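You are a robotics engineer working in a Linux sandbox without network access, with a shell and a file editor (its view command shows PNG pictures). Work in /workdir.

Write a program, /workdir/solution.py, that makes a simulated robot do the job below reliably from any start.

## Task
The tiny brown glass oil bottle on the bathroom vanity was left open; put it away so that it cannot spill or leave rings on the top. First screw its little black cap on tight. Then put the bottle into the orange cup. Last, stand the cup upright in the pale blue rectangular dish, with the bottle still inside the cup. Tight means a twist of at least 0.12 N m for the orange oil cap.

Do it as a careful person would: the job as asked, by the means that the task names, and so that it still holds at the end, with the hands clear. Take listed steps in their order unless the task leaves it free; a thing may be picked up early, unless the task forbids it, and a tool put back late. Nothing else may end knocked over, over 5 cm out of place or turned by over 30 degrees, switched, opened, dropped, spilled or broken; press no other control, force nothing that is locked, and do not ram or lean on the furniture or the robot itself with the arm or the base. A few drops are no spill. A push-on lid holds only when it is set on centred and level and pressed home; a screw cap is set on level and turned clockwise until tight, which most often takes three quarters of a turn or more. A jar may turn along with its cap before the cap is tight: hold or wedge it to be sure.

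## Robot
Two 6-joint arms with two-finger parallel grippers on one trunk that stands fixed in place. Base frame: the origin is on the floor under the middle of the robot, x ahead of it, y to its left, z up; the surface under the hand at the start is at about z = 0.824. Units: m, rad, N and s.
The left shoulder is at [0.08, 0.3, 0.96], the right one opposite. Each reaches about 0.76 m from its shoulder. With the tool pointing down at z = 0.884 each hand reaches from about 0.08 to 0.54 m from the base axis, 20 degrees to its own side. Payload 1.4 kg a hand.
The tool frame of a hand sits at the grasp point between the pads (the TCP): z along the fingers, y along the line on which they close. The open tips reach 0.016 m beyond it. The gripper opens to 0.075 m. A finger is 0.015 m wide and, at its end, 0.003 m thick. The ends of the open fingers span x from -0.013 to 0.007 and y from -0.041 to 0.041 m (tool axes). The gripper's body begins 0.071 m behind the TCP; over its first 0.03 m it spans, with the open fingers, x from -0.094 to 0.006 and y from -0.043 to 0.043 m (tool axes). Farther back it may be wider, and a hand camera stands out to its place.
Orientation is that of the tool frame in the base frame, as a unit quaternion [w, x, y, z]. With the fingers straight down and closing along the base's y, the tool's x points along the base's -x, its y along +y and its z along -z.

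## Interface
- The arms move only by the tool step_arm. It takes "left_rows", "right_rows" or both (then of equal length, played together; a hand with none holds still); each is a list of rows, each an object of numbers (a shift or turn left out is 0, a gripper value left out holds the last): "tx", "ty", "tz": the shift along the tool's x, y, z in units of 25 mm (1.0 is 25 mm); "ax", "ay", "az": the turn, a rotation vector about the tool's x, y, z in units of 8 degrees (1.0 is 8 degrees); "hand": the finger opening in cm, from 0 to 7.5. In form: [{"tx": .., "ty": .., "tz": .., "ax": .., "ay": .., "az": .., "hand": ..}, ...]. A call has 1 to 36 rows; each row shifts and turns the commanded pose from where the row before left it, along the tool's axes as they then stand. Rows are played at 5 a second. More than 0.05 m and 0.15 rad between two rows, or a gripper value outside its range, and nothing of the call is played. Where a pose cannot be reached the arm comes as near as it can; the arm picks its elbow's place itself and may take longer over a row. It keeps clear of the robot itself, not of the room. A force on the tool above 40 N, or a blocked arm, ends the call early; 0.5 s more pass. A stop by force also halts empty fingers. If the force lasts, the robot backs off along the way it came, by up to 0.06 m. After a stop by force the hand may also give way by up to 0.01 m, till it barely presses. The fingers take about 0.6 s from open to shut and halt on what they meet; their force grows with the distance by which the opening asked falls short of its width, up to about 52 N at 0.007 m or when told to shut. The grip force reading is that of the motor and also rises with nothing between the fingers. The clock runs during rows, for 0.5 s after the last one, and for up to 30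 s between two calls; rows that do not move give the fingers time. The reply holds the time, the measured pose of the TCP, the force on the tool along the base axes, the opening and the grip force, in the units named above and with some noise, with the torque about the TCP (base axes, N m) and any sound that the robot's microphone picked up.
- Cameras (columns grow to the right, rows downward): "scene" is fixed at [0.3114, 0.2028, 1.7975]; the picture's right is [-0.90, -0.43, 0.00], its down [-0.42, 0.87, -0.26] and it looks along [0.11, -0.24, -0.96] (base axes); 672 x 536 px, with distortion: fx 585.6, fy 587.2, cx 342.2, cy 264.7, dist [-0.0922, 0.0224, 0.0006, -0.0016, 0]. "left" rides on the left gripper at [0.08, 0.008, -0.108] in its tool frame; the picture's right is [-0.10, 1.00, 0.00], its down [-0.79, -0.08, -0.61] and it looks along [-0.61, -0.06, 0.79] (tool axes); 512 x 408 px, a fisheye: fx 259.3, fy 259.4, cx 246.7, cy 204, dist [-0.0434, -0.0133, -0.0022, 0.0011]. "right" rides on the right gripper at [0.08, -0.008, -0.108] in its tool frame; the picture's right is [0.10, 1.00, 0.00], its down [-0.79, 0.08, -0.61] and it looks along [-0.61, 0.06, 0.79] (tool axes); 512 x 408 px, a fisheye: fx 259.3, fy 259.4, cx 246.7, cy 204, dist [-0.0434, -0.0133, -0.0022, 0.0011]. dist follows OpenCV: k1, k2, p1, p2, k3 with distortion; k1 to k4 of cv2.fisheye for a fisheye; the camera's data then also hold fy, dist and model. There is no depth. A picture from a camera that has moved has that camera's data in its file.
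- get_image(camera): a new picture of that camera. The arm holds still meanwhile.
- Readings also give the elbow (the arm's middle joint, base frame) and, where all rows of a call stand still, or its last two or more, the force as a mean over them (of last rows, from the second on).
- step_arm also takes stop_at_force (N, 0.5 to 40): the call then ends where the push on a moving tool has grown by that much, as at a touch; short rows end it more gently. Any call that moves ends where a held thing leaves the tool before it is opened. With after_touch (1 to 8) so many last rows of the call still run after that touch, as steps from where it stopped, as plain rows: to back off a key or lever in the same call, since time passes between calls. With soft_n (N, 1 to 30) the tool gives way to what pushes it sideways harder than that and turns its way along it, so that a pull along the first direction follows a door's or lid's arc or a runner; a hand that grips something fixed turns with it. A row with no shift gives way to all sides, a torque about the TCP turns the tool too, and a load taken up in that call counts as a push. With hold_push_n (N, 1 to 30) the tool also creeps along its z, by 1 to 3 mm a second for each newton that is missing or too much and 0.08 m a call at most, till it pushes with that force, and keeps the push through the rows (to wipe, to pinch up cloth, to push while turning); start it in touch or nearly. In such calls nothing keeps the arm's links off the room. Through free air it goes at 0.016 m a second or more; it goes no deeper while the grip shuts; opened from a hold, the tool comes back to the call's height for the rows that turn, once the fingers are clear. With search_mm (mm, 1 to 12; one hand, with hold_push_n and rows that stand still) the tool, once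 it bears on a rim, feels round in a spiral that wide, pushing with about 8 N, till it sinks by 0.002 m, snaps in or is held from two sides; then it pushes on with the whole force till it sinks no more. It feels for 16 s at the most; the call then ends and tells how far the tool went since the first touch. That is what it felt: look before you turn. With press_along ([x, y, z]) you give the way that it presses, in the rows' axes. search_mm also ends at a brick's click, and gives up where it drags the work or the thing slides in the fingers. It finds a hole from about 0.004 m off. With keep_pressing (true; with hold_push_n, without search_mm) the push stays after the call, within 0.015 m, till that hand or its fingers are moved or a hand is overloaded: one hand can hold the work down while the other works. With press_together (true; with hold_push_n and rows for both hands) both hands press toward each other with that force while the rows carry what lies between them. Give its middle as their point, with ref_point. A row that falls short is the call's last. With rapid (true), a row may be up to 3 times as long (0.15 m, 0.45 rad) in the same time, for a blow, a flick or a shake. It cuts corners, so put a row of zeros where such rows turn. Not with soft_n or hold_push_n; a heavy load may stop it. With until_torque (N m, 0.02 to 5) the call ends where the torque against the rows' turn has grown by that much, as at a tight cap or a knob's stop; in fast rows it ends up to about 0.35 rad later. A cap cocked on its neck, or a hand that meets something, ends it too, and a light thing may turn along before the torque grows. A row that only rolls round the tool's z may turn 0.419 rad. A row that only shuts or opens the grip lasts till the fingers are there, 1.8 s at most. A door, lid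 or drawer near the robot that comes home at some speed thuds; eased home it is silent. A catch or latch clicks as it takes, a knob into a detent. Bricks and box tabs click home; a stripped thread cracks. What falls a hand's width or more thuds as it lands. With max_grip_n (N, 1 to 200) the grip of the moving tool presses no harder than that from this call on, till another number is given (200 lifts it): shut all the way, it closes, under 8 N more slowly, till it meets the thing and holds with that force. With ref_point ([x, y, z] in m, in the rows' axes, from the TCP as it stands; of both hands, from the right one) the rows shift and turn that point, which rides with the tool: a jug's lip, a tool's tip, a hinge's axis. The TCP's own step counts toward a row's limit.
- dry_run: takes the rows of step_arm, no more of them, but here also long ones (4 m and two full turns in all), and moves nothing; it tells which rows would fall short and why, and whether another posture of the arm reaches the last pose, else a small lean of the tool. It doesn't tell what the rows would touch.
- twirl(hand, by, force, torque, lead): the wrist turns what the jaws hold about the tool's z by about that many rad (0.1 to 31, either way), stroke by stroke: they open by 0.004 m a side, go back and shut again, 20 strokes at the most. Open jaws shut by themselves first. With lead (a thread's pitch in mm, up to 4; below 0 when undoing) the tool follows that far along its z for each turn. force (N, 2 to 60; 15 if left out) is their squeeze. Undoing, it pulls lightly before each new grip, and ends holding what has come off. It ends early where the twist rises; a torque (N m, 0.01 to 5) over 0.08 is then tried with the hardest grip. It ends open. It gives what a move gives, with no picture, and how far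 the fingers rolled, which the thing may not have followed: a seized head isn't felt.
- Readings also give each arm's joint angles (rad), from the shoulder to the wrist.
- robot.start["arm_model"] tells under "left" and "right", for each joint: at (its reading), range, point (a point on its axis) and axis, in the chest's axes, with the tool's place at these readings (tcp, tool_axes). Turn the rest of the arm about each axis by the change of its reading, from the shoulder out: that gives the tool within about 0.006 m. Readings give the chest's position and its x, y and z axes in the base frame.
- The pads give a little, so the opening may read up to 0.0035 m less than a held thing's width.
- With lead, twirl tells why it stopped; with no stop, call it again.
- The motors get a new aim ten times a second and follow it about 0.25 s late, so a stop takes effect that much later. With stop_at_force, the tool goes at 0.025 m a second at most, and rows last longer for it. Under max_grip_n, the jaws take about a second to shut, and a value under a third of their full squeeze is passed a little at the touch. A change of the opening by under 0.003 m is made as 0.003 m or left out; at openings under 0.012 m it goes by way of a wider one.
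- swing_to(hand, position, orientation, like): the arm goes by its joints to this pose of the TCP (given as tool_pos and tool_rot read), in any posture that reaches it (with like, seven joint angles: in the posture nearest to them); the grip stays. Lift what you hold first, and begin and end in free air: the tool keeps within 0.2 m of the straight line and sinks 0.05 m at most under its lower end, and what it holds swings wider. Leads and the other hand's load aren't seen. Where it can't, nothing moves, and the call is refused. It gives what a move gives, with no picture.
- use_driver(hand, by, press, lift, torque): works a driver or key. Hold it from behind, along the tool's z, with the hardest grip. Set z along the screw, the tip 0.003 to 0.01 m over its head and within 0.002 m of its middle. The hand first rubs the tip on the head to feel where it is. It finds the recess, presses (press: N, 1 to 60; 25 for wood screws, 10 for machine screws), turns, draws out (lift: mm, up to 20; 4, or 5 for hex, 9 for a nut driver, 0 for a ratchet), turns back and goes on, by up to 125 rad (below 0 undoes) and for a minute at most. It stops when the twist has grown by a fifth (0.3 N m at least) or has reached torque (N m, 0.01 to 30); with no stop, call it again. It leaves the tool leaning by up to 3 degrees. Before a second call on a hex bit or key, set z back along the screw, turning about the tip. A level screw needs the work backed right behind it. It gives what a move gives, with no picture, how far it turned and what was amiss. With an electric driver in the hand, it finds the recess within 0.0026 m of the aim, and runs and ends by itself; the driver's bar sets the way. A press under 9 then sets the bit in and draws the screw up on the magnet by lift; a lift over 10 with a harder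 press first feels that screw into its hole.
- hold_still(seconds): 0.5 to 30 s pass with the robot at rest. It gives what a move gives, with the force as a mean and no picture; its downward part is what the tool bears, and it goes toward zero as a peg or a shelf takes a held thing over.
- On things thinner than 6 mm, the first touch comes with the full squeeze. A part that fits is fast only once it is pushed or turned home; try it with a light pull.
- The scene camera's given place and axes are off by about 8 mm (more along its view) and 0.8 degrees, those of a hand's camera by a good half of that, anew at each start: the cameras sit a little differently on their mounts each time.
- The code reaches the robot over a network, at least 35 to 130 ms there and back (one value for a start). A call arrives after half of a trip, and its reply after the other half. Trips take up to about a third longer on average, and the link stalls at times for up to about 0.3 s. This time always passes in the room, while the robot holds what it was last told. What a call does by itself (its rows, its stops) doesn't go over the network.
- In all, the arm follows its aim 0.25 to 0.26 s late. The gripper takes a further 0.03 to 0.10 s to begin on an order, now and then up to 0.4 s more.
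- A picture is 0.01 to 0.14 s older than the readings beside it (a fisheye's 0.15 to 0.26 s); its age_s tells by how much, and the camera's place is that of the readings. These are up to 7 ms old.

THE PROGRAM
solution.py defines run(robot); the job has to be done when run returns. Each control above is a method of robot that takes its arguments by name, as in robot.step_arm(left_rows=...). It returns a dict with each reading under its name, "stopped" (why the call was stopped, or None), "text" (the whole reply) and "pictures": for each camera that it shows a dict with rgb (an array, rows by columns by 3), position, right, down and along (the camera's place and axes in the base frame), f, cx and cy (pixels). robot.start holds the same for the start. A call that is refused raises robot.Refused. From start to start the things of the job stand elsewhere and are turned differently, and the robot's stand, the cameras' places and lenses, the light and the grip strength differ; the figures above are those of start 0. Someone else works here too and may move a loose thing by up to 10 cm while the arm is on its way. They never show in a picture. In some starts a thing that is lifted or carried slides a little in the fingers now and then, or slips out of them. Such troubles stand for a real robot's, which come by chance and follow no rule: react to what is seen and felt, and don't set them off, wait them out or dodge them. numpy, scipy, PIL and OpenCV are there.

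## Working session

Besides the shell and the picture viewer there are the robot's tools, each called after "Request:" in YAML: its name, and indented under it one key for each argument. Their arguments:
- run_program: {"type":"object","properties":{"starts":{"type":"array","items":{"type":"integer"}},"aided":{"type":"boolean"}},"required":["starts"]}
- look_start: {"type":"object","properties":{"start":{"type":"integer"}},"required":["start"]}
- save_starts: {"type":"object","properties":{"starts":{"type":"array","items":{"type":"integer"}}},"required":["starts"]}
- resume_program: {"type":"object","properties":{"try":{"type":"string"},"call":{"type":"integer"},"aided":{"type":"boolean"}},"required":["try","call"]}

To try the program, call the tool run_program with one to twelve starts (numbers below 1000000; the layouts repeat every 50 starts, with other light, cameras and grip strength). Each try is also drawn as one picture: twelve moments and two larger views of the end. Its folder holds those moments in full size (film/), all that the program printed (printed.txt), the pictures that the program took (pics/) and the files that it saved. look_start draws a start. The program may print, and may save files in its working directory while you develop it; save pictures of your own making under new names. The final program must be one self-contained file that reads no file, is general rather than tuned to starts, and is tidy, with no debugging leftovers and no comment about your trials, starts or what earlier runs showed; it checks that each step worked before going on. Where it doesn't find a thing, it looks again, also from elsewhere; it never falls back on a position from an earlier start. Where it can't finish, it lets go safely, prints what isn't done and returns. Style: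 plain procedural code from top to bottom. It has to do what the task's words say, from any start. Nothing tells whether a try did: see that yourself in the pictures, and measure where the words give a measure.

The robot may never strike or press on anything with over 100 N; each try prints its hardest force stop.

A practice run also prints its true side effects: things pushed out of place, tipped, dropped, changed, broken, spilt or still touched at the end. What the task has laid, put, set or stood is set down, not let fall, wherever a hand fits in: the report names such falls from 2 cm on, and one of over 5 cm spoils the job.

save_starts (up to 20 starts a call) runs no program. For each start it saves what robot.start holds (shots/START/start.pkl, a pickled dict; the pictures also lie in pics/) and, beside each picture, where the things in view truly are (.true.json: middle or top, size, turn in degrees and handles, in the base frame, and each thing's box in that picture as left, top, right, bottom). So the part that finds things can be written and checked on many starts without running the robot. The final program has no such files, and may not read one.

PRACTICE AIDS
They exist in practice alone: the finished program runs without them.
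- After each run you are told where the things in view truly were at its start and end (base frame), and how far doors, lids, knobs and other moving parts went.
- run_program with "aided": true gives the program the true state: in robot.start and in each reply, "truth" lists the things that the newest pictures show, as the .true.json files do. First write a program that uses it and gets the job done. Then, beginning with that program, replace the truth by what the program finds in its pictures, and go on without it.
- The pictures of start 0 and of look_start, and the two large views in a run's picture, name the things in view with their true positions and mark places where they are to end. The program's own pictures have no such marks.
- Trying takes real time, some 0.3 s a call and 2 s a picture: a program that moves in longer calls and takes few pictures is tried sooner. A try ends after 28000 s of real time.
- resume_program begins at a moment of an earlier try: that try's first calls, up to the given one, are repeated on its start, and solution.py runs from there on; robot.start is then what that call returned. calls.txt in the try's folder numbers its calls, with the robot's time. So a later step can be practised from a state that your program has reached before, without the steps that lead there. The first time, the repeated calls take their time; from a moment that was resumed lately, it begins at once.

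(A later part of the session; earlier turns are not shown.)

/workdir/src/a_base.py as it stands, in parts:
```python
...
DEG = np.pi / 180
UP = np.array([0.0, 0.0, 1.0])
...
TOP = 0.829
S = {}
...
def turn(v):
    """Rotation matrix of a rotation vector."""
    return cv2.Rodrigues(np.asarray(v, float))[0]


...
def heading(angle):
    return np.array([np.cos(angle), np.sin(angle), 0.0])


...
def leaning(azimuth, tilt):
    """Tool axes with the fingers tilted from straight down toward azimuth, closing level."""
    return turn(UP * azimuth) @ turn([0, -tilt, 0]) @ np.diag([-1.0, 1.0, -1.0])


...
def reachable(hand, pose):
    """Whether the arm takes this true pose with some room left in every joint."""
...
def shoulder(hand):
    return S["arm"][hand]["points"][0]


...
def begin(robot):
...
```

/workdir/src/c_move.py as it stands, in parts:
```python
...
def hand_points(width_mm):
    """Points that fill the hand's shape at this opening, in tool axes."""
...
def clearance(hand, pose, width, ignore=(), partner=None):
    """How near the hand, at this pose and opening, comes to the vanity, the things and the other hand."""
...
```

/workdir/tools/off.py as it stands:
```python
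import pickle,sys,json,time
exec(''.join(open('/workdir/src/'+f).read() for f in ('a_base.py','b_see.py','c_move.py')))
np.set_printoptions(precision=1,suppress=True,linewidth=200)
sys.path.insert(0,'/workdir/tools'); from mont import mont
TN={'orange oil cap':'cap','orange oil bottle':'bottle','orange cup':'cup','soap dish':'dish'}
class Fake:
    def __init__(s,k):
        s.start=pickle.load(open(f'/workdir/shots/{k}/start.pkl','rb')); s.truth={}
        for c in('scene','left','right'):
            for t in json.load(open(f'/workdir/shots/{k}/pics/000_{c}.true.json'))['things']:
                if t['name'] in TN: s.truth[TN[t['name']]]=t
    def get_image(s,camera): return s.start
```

Request:
run_program:
  starts: [12]
  aided: true

```text
start 12: the program crashed; ended at 65 s after 47 calls; force stops 0; side effects: orange oil is still touched; orange oil/cap is still touched; picture: runs/009_start12/film.png
truly, at the start (base frame, m): orange oil bottle middle [0.388, -0.002, 0.858], turned 43.0 degrees; orange cup middle [0.503, 0.081, 0.872], turned -47.0 degrees; soap dish middle [0.45, -0.136, 0.839], turned 46.0 degrees; curling iron middle [0.508, -0.355, 0.843], turned -45.0 degrees; hair dryer cord middle [0.432, -0.401, 0.927]; coil hair tie middle [0.401, -0.394, 0.974], turned 35.0 degrees; curling iron clamp middle [0.542, -0.389, 0.861], turned to -0.0 degrees (shut 0.0, open 20.0); curling iron cord middle [0.525, -0.306, 0.719]; water spray trigger middle [0.607, -0.275, 0.96], turned to -0.0 degrees (shut 0.0, open 22.0); fuchsia lipstick middle [0.378, -0.449, 0.995], turned -45.0 degrees; glass ring dish middle [0.453, -0.445, 0.985], turned -45.0 degrees; water spray bottle middle [0.636, -0.291, 0.917], turned -120.0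 degrees; fuchsia lipstick cap middle [0.378, -0.449, 1.02], turned -45.0 degrees; orange oil cap middle [0.643, 0.205, 0.837], turned -45.0 degrees; coil hair tie middle [0.393, -0.495, 0.974], turned -5.0 degrees; toilet flush lever middle [0.439, -0.482, 0.728], turned to -0.0 degrees (shut 0.0, open 32.0)
truly, at the end (base frame, m): orange oil bottle middle [0.388, -0.001, 0.859], turned 42.0 degrees; orange cup middle [0.503, 0.081, 0.872], turned -47.0 degrees; soap dish middle [0.45, -0.136, 0.839], turned 46.0 degrees; orange oil cap middle [0.644, 0.204, 0.864], turned -45.0 degrees; sink stopper middle [0.704, -0.022, 0.711], slid to 0.0 (shut 0.0, open 0.006); face mist bottle middle [0.927, 0.155, 0.87], turned -115.0 degrees; face mist spray button middle [0.927, 0.155, 0.919], slid to -0.0 (shut 0.0, open 0.005); hand soap bottle middle [0.923, 0.081, 0.899], turned -85.0 degrees; curling iron switch middle [0.465, -0.312, 0.866], slid to 0.0 (shut 0.0, open 0.012); hot sink handle middle [0.862, -0.076, 0.888], turned to 0.0 degrees (shut 0.0, open 70.0); curling iron cord middle [0.525, -0.306, 0.719]; water spray trigger middle [0.607, -0.275, 0.96], turned to -0.0 degrees (shut 0.0, open 22.0); curling iron middle [0.508, -0.355, 0.843], turned -45.0 degrees; body lotion bottle middle [1.006, 0.079, 0.924], turned -130.0 degrees; water spray bottle middle [0.636, -0.291, 0.917], turned -120.0 degrees; cold sink handle middle [0.776, -0.162, 0.888], turned to 0.0 degrees (shut 0.0, open 70.0)
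truly, parts that move: curling iron clamp turns from 0 (shut) to 20 (open) degrees: -0 at the start, -0 to -0 on the way, -0 at the end; water spray trigger turns from 0 (shut) to 22 (open) degrees: -0 at the start, -0 to -0 on the way, -0 at the end; toilet flush lever turns from 0 (shut) to 32 (open) degrees: -0 at the start, -0 to -0 on the way, -0 at the end; curling iron switch slides from 0 (shut) to 12 (open) mm: 0 at the start, 0 to 0 on the way, 0 at the end; black claw clip jaw turns from 0 (shut) to 45 (open) degrees: -0 at the start, -0 to -0 on the way, -0 at the end; hair dryer switch slides from 0 (shut) to 18 (open) mm: 0 at the start, 0 to 0 on the way, 0 at the end; sink stopper slides from 0 (shut) to 6 (open) mm: 0 at the start, 0 to 0 on the way, 0 at the end; beard wash pump slides from 0 (shut) to 14 (open) mm: -0 at the start, -0 to -0 on the way, -0 at the end
9325
 pic9 right fingers:0.85/1.00 cup:0.96/0.62 bottle:0.85/1.00 cap:0.87/0.32 | cap[-2.9 -3.8 -0.1]t0/0 bottle[-3.6 -2.6  0.5]t0/0 cup[-3.5 -3.4 -0.4]t0/0 0.2s
 pic10 scene cup:0.73/1.00 bottle:0.97/0.86 cap:1.00/1.00 | cap[-2.9 -3.7 -0.1]t0/0 bottle[-3.6 -2.5  0.5]t0/0 cup[-3.4 -3.3 -0.4]t0/0 0.1s
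 pic11 right fingers:0.91/0.85 cup:0.97/0.49 bottle:0.76/0.98 cap:1.00/0.36 | cap[-2.6 -3.2 -0.1]t0/0 bottle[-3.5 -2.   0.5]t0/0 cup[-3.3 -2.9 -0.3]t0/0 0.1s
 pic12 right fingers:0.60/0.74 bottle:0.85/0.79 | cap[-2.7 -3.2 -0.1]t0/0 bottle[-3.5 -2.   0.5]t0/0 cup[-3.4 -2.8 -0.3]t0/0 0.2s
 pic13 right fingers:0.58/0.52 cup:1.00/0.26 bottle:0.86/0.49 | cap[-2.6 -3.2 -0.1]t0/0 bottle[-4.1 -2.6 -0.5]t1/0 cup[-3.3 -2.9 -0.3]t0/0 0.3s
    right p [378.6   -4.99 853.81] lag [-1.65 -1.18 -3.09 -0.32  0.23  0.1 ] F [0.3, -0.1, 2.4] T [-0.07, 0.06, 0.05] w 0.0257 30.1
  T  48.3 cap[643, 205, 837]y-45t0 bottle[388, -1, 859]y42t0 cup[503, 81, 872]y-47t0
25.0 -1.0 -9.594129361321166
29.999999999999996 0.025 -9.594129361321166
 pic14 left fingers:0.89/1.00 cap:1.00/0.88 | cap[-4.1 -2.6 -0.1]t0/0 bottle[-3.5 -2.2 -1.3]t1/0 cup[-4.2 -2.4 -0.4]t0/0 0.1s
 pic15 scene cup:0.69/1.00 bottle:1.00/0.27 | cap[-4.  -2.6 -0.1]t0/0 bottle[-3.6 -2.3 -1.3]t0/0 cup[-4.2 -2.4 -0.4]t0/0 0.1s
 pic16 left fingers:0.86/1.00 cap:1.00/0.73 | cap[-4.5 -2.3 -0.1]t0/0 bottle[-3.9 -2.2 -1.3]t0/0 cup[-4.5 -2.2 -0.4]t0/0 0.1s
 pic17 left fingers:0.89/1.00 cap:1.00/0.73 | cap[-4.7 -2.4 -0.1]t0/0 bottle[-4.  -2.2 -1.3]t0/0 cup[-4.6 -2.2 -0.4]t0/0 0.1s
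    left p [636.2  202.41 849.91] lag [-1.48  0.06 -2.04  0.13  0.29 -0.04] F [3.7, -0.5, 0.9] T [0.0, 0.01, -0.01] w 0.0178 28.6
  T  63.2 cap[645, 204, 837]y-45t0 bottle[388, -1, 859]y42t0 cup[503, 81, 872]y-47t0
 pic18 left fingers:0.76/0.88 cap:1.00/0.61 | cap[-4.9 -2.1 -0.5]t0/0 bottle[-3.8 -2.3 -1.3]t0/0 cup[-4.3 -2.3 -0.4]t0/0 0.1s
Traceback (most recent call last):
  File "solution.py", line 1230, in run
    try: _run(_Rec(robot))
         ~~~~^^^^^^^^^^^^^
  File "solution.py", line 1153, in run
    travel(h,neck(.03),least=.13); look(h); look('right'); rel()
    ~~~~~~^^^^^^^^^^^^^^^^^^^^^^^
  File "solution.py", line 913, in travel
    raise Trouble(f"the {hand} hand has no free way")
<run_path>.Trouble: the left hand has no free way
```

```bash
cd /workdir
head -22 runs/009_start12/printed.txt | cut -c1-200; cat > /tmp/t.py <<'E'
exec(open('/workdir/tools/off.py').read())
r=Fake(12); begin(r)
for z in (.85,.9,.94,.98,1.02):
    print(z,[(t,round(max([d for d in np.arange(.35,.8,.005) if reachable('left',(shoulder('left')*[1,1,0]+heading(-.3)*d+UP*z,leaning(-.3,t*DEG)))]+[0]),3).item()) for t in (10,20,30,40,50,60,70)])
t=time.time()
for i in range(50): reachable('left',(np.array([.5,0,.9]),leaning(-.3,.6)))
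print((time.time()-t)/50)
S['vanity']=(np.array([.3,-.06,TOP]),turn(UP*-45*DEG)); t=time.time()
for i in range(50): clearance('left',(np.array([.4,-.1,.9]),leaning(-.3,.6)),.03)
print((time.time()-t)/50,len(hand_points(30)))
for k in (0,4,12): print([t for t in json.load(open(f'/workdir/shots/{k}/pics/000_left.true.json'))['things'] if 'door' in t['name'] or 'knob' in t['name']])
E
python3 /tmp/t.py
```

```text
 pic1 scene  |    0.0s
   search scene cup [510.61  62.93 829.  ] 0.81
   search scene bottle [393.23 -17.68 829.  ] 0.95
   search scene cap [649.2  195.87 829.  ] 1.0
 pic2 left fingers:0.99/1.00 cup:0.74/1.00 bottle:0.89/1.00 cap:1.00/1.00 | cap[ 2.9 -2.4 -0. ]t0/0 bottle[ 1.8 -2.3  0.5]t0/0 cup[ 2.1 -3.  -0.5]t0/0 2.7s
 pic3 left fingers:0.90/1.00 cup:0.85/1.00 bottle:0.68/0.98 cap:1.00/1.00 | cap[-0.9 -1.3 -0. ]t0/0 bottle[-0.7 -2.   0.5]t0/0 cup[-0.8 -1.9 -0.5]t0/0 0.1s
 pic4 left fingers:0.94/1.00 cup:0.95/1.00 bottle:0.81/1.00 cap:1.00/1.00 | cap[-2.3 -0.6 -0.1]t0/0 bottle[-0.9 -2.   0.4]t0/0 cup[-1.5 -1.5 -0.4]t0/0 0.2s
 pic5 right fingers:1.00/1.00 cup:0.96/0.97 bottle:0.77/0.90 | cap[-2.7 -2.9 -0.1]t0/0 bottle[-1.9 -3.4  0.4]t0/0 cup[-2.3 -3.2 -0.4]t0/0 1.6s
 pic6 right fingers:1.00/1.00 cup:0.99/0.85 bottle:0.84/1.00 cap:1.00/0.33 | cap[-2.9 -3.5 -0.1]t0/0 bottle[-2.6 -3.4  0.4]t0/0 cup[-2.9 -3.5 -0.3]t0/0 0.1s
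 pic7 right fingers:1.00/0.89 cup:0.97/0.62 bottle:0.81/1.00 | cap[-3.  -3.8 -0.1]t0/0 bottle[-3.1 -3.1  0.4]t0/0 cup[-3.2 -3.5 -0.3]t0/0 0.1s
 pic8 scene cup:0.73/1.00 bottle:0.85/1.00 cap:1.00/1.00 | cap[-3.  -3.6 -0.1]t0/0 bottle[-3.1 -3.1  0.4]t0/0 cup[-3.2 -3.4 -0.3]t0/0 0.2s
[ 0.29 -0.06  0.83] [ 0.02  0.11 -0.  ]
15 0.019115852020219325
 pic9 right fingers:0.85/1.00 cup:0.96/0.62 bottle:0.85/1.00 cap:0.87/0.32 | cap[-2.9 -3.8 -0.1]t0/0 bottle[-3.6 -2.6  0.5]t0/0 cup[-3.5 -3.4 -0.4]t0/0 0.2s
 pic10 scene cup:0.73/1.00 bottle:0.97/0.86 cap:1.00/1.00 | cap[-2.9 -3.7 -0.1]t0/0 bottle[-3.6 -2.5  0.5]t0/0 cup[-3.4 -3.3 -0.4]t0/0 0.1s
 pic11 right fingers:0.91/0.85 cup:0.97/0.49 bottle:0.76/0.98 cap:1.00/0.36 | cap[-2.6 -3.2 -0.1]t0/0 bottle[-3.5 -2.   0.5]t0/0 cup[-3.3 -2.9 -0.3]t0/0 0.1s
 pic12 right fingers:0.60/0.74 bottle:0.85/0.79 | cap[-2.7 -3.2 -0.1]t0/0 bottle[-3.5 -2.   0.5]t0/0 cup[-3.4 -2.8 -0.3]t0/0 0.2s
 pic13 right fingers:0.58/0.52 cup:1.00/0.26 bottle:0.86/0.49 | cap[-2.6 -3.2 -0.1]t0/0 bottle[-4.1 -2.6 -0.5]t1/0 cup[-3.3 -2.9 -0.3]t0/0 0.3s
    right p [378.6   -4.99 853.81] lag [-1.65 -1.18 -3.09 -0.32  0.23  0.1 ] F [0.3, -0.1, 2.4] T [-0.07, 0.06, 0.05] w 0.0257 30.1
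  T  48.3 cap[643, 205, 837]y-45t0 bottle[388, -1, 859]y42t0 cup[503, 81, 872]y-47t0
25.0 -1.0 -9.594129361321166
29.999999999999996 0.025 -9.594129361321166
0.85 [(10, 0.51), (20, 0.555), (30, 0.6), (40, 0.64), (50, 0.68), (60, 0.715), (70, 0.74)]
0.9 [(10, 0.495), (20, 0.54), (30, 0.585), (40, 0.63), (50, 0.67), (60, 0.71), (70, 0.74)]
0.94 [(10, 0.475), (20, 0.52), (30, 0.57), (40, 0.615), (50, 0.66), (60, 0.7), (70, 0.73)]
0.98 [(10, 0.44), (20, 0.5), (30, 0.55), (40, 0.595), (50, 0.645), (60, 0.685), (70, 0.72)]
1.02 [(10, 0.385), (20, 0.47), (30, 0.525), (40, 0.575), (50, 0.625), (60, 0.67), (70, 0.71)]
0.0007665491104125976
0.00099456787109375 1825
[]
[]
[]
```

```bash
cd /workdir; cat mk.sh; wc -l src/* exp/* tools/* dev.py 2>/dev/null; cat src/a_base.py
```

```text
#!/bin/sh
cd /workdir; cat src/a_base.py src/b_see.py src/c_move.py src/d_look.py src/e_job.py "$@" src/dev.py > solution.py
  358 src/a_base.py
  411 src/b_see.py
  146 src/c_move.py
   88 src/d_look.py
   55 src/dev.py
  130 src/e_job.py
   35 exp/e1.py
   30 exp/e2.py
   80 exp/lib.py
   32 exp/x0.py
   17 exp/x1.py
   44 exp/x2.py
   27 exp/x3.py
   43 exp/x4.py
   84 tools/ba.py
   28 tools/boxpnp.py
   33 tools/cam.py
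   28 tools/errmodel.py
   63 tools/fing.py
   19 tools/fric.py
   32 tools/kin.py
   15 tools/mont.py
   12 tools/off.py
   70 tools/pnp.py
   57 tools/sil.py
   11 tools/summ.py
 1948 total
"""Cap the oil bottle, put it into the orange cup and stand the cup in the blue dish."""
import functools

import cv2
import numpy as np
from scipy.ndimage import map_coordinates
from scipy.spatial import cKDTree
from scipy.spatial.transform import Rotation

MM = 0.001
DEG = np.pi / 180
UP = np.array([0.0, 0.0, 1.0])
HANDS = ("left", "right")
JOINTS = [0, 1, 3, 4, 5, 6]
TOP = 0.829

S = {}


# ---------------------------------------------------------------- geometry
# A pose is a pair (position, rotation matrix).

def unit(v):
    return v / (np.linalg.norm(v, axis=-1, keepdims=True) + 1e-12)


def turn(v):
    """Rotation matrix of a rotation vector."""
    return cv2.Rodrigues(np.asarray(v, float))[0]


def turn_of(R):
    """Rotation vector of a rotation matrix."""
    return Rotation.from_matrix(R).as_rotvec()


def compose(a, b):
    return a[0] + a[1] @ b[0], a[1] @ b[1]


def inverse(a):
    return -a[1].T @ a[0], a[1].T


def apply(pose, points):
    return points @ pose[1].T + pose[0]


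def shifted(pose, by):
    return pose[0] + np.asarray(by, float), pose[1]


def turned_about(pose, point, vector):
    R = turn(vector)
    return point + R @ (pose[0] - point), R @ pose[1]


def difference(a, b):
    """Shift and turn, in base axes, that lead from pose b to pose a."""
    return np.r_[a[0] - b[0], turn_of(a[1] @ b[1].T)]


def between(a, b, t):
    d = difference(b, a) * t
    return a[0] + d[:3], turn(d[3:]) @ a[1]


def heading(angle):
    return np.array([np.cos(angle), np.sin(angle), 0.0])


def bearing(v):
    return np.arctan2(v[1], v[0])


def tool_at(point, axes, depth):
    """The tool's pose with these axes that has this point between its pads, depth beyond the TCP."""
    return point - axes[:, 2] * depth, axes


def flat_distance(a, b):
    return float(np.linalg.norm((a - b)[:2]))


def leaning(azimuth, tilt):
    """Tool axes with the fingers tilted from straight down toward azimuth, closing level."""
    return turn(UP * azimuth) @ turn([0, -tilt, 0]) @ np.diag([-1.0, 1.0, -1.0])


# ---------------------------------------------------------------- shapes
# A shape is a list of convex parts, each given by its corners.

def lathe(profile):
    a = np.linspace(0, 2 * np.pi, 48, endpoint=False)
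    return np.vstack([np.c_[r * np.cos(a), r * np.sin(a), np.full(48, h)] for r, h in profile]) * MM


def slab(levels):
    return np.array([[x, y, z] for xs, ys, z in levels for x in xs for y in ys], float) * MM


SHAPES = {
    "cap": [lathe([(9.1, 0), (9.1, 15.0), (8.3, 15.8)])],
    "bottle": [lathe([(11.8, 0), (13.6, 2), (13.6, 40), (12.4, 42.7), (7, 49.2)]),
               lathe([(6.9, 49), (6.9, 52)]), lathe([(6, 51), (6, 60)])],
    "cup": [lathe([(26.9, 0), (27.8, 1.5), (33.4, 85.1)])],
}
DISH = np.array([65, 45, 20]) * MM
LABEL_TOP = 37 * MM
NECK_TOP = 60 * MM
CAP_SEAT = 51 * MM
CUP_FLOOR = 6 * MM
DISH_FLOOR = 4 * MM


def radius(name):
    return max(part[:, 0].max() for part in S["shape"][name])


def height(name):
    return max(part[:, 2].max() for part in S["shape"][name])


# What a hand's camera sees of a finger's edge: tool x, distance from the pad, tool z.
FINGER_EDGE = np.array([[-39.75, 0, -35.81], [-17.52, 0, -1.12], [-4.15, 0, 14.11], [6.08, 0, 13.99],
                        [6.15, 2.55, 14.84], [7.32, 6.75, -13.87], [8.74, 20.35, -50.32]]) * MM


def hand_shape(opening):
    """The fingers, the gripper's body, its motor and the camera on its stalk, in tool axes."""
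    levels = [((-6, 6.5), 2.6, 15), ((-26, 7.3), 6.8, -14), ((-43, 8.4), 16.5, -40), ((-94, 8.7), 26, -68)]
    parts = [slab([(xs, (side * opening / MM / 2, side * (opening / MM / 2 + thick)), z)
                   for xs, thick, z in levels[i:i + 2]]) for side in (-1, 1) for i in range(3)]
    boxes = [((-94, 8), (-45, 45), -58, -101), ((-76, -12), (-32, 32), -101, -190),
             ((-12, 70), (-14, 14), -112, -128), ((68, 108), (-26, 26), -103, -142)]
    return parts + [slab([(xs, ys, near), (xs, ys, far)]) for xs, ys, near, far in boxes]


# ---------------------------------------------------------------- arms

def read_pose(hand):
    w, x, y, z = S["now"][hand + "_tool_rot"]
    return np.array(S["now"][hand + "_tool_pos"]), Rotation.from_quat([x, y, z, w]).as_matrix()


def read_joints(hand):
    return np.array(S["now"][hand + "_joint angles"])[JOINTS]


def opening(hand):
    return S["now"][hand + "_width"]


def load_arm(start, hand):
    model = start["arm_model"][hand]
    chest = np.array(start["chest position"]), np.array(start["chest axes"]).T
    axes = Rotation.from_matrix(np.array(model["tool_axes"]).T).as_matrix()
    return {"at": np.array(model["at"])[JOINTS], "range": np.array(model["range"])[JOINTS],
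            "points": apply(chest, np.array(model["point"])[JOINTS]),
            "axes": unit(np.array(model["axis"])[JOINTS]) @ chest[1].T,
            "tool": compose(chest, (np.array(model["tcp"]), axes))}


def chain(hand, q):
    """The tool's pose at joint angles q, with a point on each joint's axis and that axis."""
    arm = S["arm"][hand]
    frame, points, axes = (np.zeros(3), np.eye(3)), [], []
    for point, axis, angle in zip(arm["points"], arm["axes"], q - arm["at"]):
        points.append(apply(frame, point))
        axes.append(frame[1] @ axis)
        frame = turned_about(frame, points[-1], axes[-1] * angle)
    return compose(frame, arm["tool"]), np.array(points), np.array(axes)


def solve_joints(hand, pose, q=None):
    """Joint angles that give this pose with the elbow up, or None."""
    arm = S["arm"][hand]
    low, high = arm["range"][:, 0] - 0.1, arm["range"][:, 1] + 0.1
    low[2] = 0.25
    q = arm["at"] if q is None else q
    for _ in range(25):
        tool, points, axes = chain(hand, q)
        error = difference(pose, tool) * [1, 1, 1, 0.2, 0.2, 0.2]
        if np.linalg.norm(error) < 2e-5:
            return q
        J = np.vstack([np.cross(axes, tool[0] - points).T, 0.2 * axes.T])
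        step = J.T @ np.linalg.solve(J @ J.T + 1e-5 * np.eye(6), error)
        q, before = np.clip(q + step * min(1, 0.5 / np.abs(step).max()), low, high), q
        if np.abs(q - before).max() < 1e-5:
            break
    return None


def reachable(hand, pose):
    """Whether the arm takes this true pose with some room left in every joint."""
    q = solve_joints(hand, pose)
    if q is None:
        return False
    q, limits = q - value(("zero", hand)), S["arm"][hand]["range"]
    return bool(np.all(q > limits[:, 0] + 0.08) and np.all(q < limits[:, 1] - 0.08) and q[2] > 0.45)


def shoulder(hand):
    return S["arm"][hand]["points"][0]


# ---------------------------------------------------------------- belief
# One Gaussian holds what is unknown: how the joints and cameras differ from their readings,
# and where the things are. A thing's pose is kept in the base frame or in the hand that holds it.

def add_unknown(name, spread, mean=0.0):
    n, k = len(S["x"]), len(spread)
    S["slot"][name] = slice(n, n + k)
    S["x"] = np.r_[S["x"], np.zeros(k) + mean]
    S["P"] = np.pad(S["P"], (0, k))
    S["P"][n:, n:] = np.diag(np.square(spread))


def reset_unknown(name, mean, spread):
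    s = S["slot"][name]
    S["x"][s] = mean
    S["P"][s, :] = S["P"][:, s] = 0
    S["P"][s, s] = np.diag(np.square(spread))


def loosen(name, spread):
    s = S["slot"][name]
    S["P"][s, s] += np.diag(np.square(spread))


def value(name, x=None):
    return (S["x"] if x is None else x)[S["slot"][name]]


PLAY = np.array([0.13, 0.08, 0.1, 0.12, 0.14, 0.14]) * DEG
BACKLASH = np.array([0.18, 0.0, 0.04, 0.08, 0.1, 0.05]) * DEG


def posture(hand, q, side):
    """What the errors of an arm depend on: its joints' axes, their load and the side of their play."""
    tool, points, axes = chain(hand, q)
    weights = [(points[2], 2, 15.0), (points[3], 3, 10.0), ((points[5] + tool[0]) / 2, 6, 10.0)]
    load = sum(weight * (np.cross(at - points, -UP) * axes).sum(1) * (np.arange(6) < last)
               for at, last, weight in weights)
    return {"q": q, "points": points, "axes": axes, "load": load, "side": side}


def joint_errors(hand, stance, x=None):
    sag = np.r_[0, value(("sag", hand), x), 0, 0] * (stance["load"] - [0, 6, 3.5, 0.4, 0, 0])
    return value(("zero", hand), x) + value(("play", hand), x) + sag - BACKLASH * stance["side"]


def note_posture(hand):
    """Follows the joints: each one that has moved has a new place within its play."""
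    q, old = read_joints(hand), S["stance"][hand]
    moved = q - old["q"]
    keep = np.exp(-np.maximum(np.abs(moved) - 0.001, 0) / 0.03)
    s = S["slot"]["play", hand]
    S["x"][s] *= keep
    S["P"][s, :] *= keep[:, None]
    S["P"][:, s] *= keep
    loosen(("play", hand), PLAY * np.sqrt(1 - keep ** 2))
    S["stance"][hand] = posture(hand, q, np.clip(old["side"] + moved / 0.004, -1, 1))


def tool_pose(hand, x=None, read=None):
    """Where the tool truly is."""
    stance = S["stance"][hand]
    pose = read or S["read"][hand]
    for point, axis, error in list(zip(stance["points"], stance["axes"], joint_errors(hand, stance, x)))[::-1]:
        pose = turned_about(pose, point, axis * error)
    return pose


def as_read(hand, pose):
    """The reading that the tool will have when it truly is at this pose."""
    q = solve_joints(hand, pose, S["stance"][hand]["q"])
    stance = S["stance"][hand] if q is None else posture(hand, q, S["stance"][hand]["side"])
    for point, axis, error in list(zip(stance["points"], stance["axes"], joint_errors(hand, stance)))[::-1]:
        pose = turned_about(pose, point, -axis * error)
    return pose


def local_pose(name, x=None):
    v = value(name, x)
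    return v[:3].copy(), turn(v[3:]) @ S["axes"][name]


def thing_pose(name, x=None):
    holder = S["holder"][name]
    return compose(tool_pose(holder, x), local_pose(name, x)) if holder else local_pose(name, x)


def place_of(name):
    return thing_pose(name)[0]


def slopes(pose_at):
    """How a pose shifts and turns with each unknown."""
    x, (p, R) = S["x"], pose_at(S["x"])
    J = np.zeros((6, len(x)))
    for i, step in enumerate(np.eye(len(x)) * 1e-6):
        p2, R2 = pose_at(x + step)
        M = R2 @ R.T
        J[:, i] = np.r_[p2 - p, M[2, 1], M[0, 2], M[1, 0]] / 1e-6
    return J


def hand_over(name, holder):
    """From now on the thing rides with this hand (None: it stays where it is)."""
    def local(x):
        pose = thing_pose(name, x)
        return compose(inverse(tool_pose(holder, x)), pose) if holder else pose
    s, (p, R) = S["slot"][name], local(S["x"])
    F = np.eye(len(S["x"]))
    F[s] = slopes(local)
    S["P"] = F @ S["P"] @ F.T
    S["x"][s], S["axes"][name], S["holder"][name] = np.r_[p, 0, 0, 0], R, holder
    loosen(name, [1e-4] * 6)


def stand_at(name, place, spread, floor=TOP):
    """Believes the thing to stand upright at about this place."""
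    S["holder"][name], S["axes"][name] = None, np.eye(3)
    reset_unknown(name, [place[0], place[1], floor, 0, 0, 0],
                  [spread, spread, 0.2 * MM if floor == TOP else 2 * MM] + [0.1 * DEG] * 3)
    S["known"].add(name)


def learn(J, error, spread):
    """Takes in a linear measurement of the unknowns."""
    gain = S["P"] @ J.T @ np.linalg.inv(J @ S["P"] @ J.T + np.diag(np.square(spread)))
    S["x"] = S["x"] + gain @ error
    S["P"] = S["P"] - gain @ J @ S["P"]
    S["P"] = (S["P"] + S["P"].T) / 2


def begin(robot):
    start = robot.start
    S.clear()
    S.update(robot=robot, now=start, x=np.zeros(0), P=np.zeros((0, 0)), slot={}, axes={}, holder={},
             known=set(), arm={}, stance={}, read={}, aim={}, mount={}, white={}, rays={}, vanity=None, dish=None,
             shape=dict(SHAPES))
    for hand in HANDS:
        S["arm"][hand] = load_arm(start, hand)
        S["stance"][hand] = posture(hand, read_joints(hand), np.zeros(6))
        S["read"][hand] = S["aim"][hand] = read_pose(hand)
        S["mount"][hand] = compose(inverse(read_pose(hand)), stated_pose(start["pictures"][hand]))
        add_unknown(("zero", hand), np.array([0.6, 0.8, 1.2, 1.5, 1.8, 2.0]) * DEG)
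        add_unknown(("sag", hand), np.array([0.08, 0.15, 0.3]) * DEG, np.array([0.02, 0.2, 0.2]) * DEG)
        add_unknown(("play", hand), PLAY)
        add_unknown(("camera", hand), [4 * MM, 4 * MM, 8 * MM] + [0.35 * DEG] * 3)
    add_unknown(("camera", "scene"), [7 * MM, 7 * MM, 14 * MM] + [0.7 * DEG] * 3)
    for name in SHAPES:
        add_unknown(name, [1.0] * 6)
        S["holder"][name], S["axes"][name] = None, np.eye(3)
```

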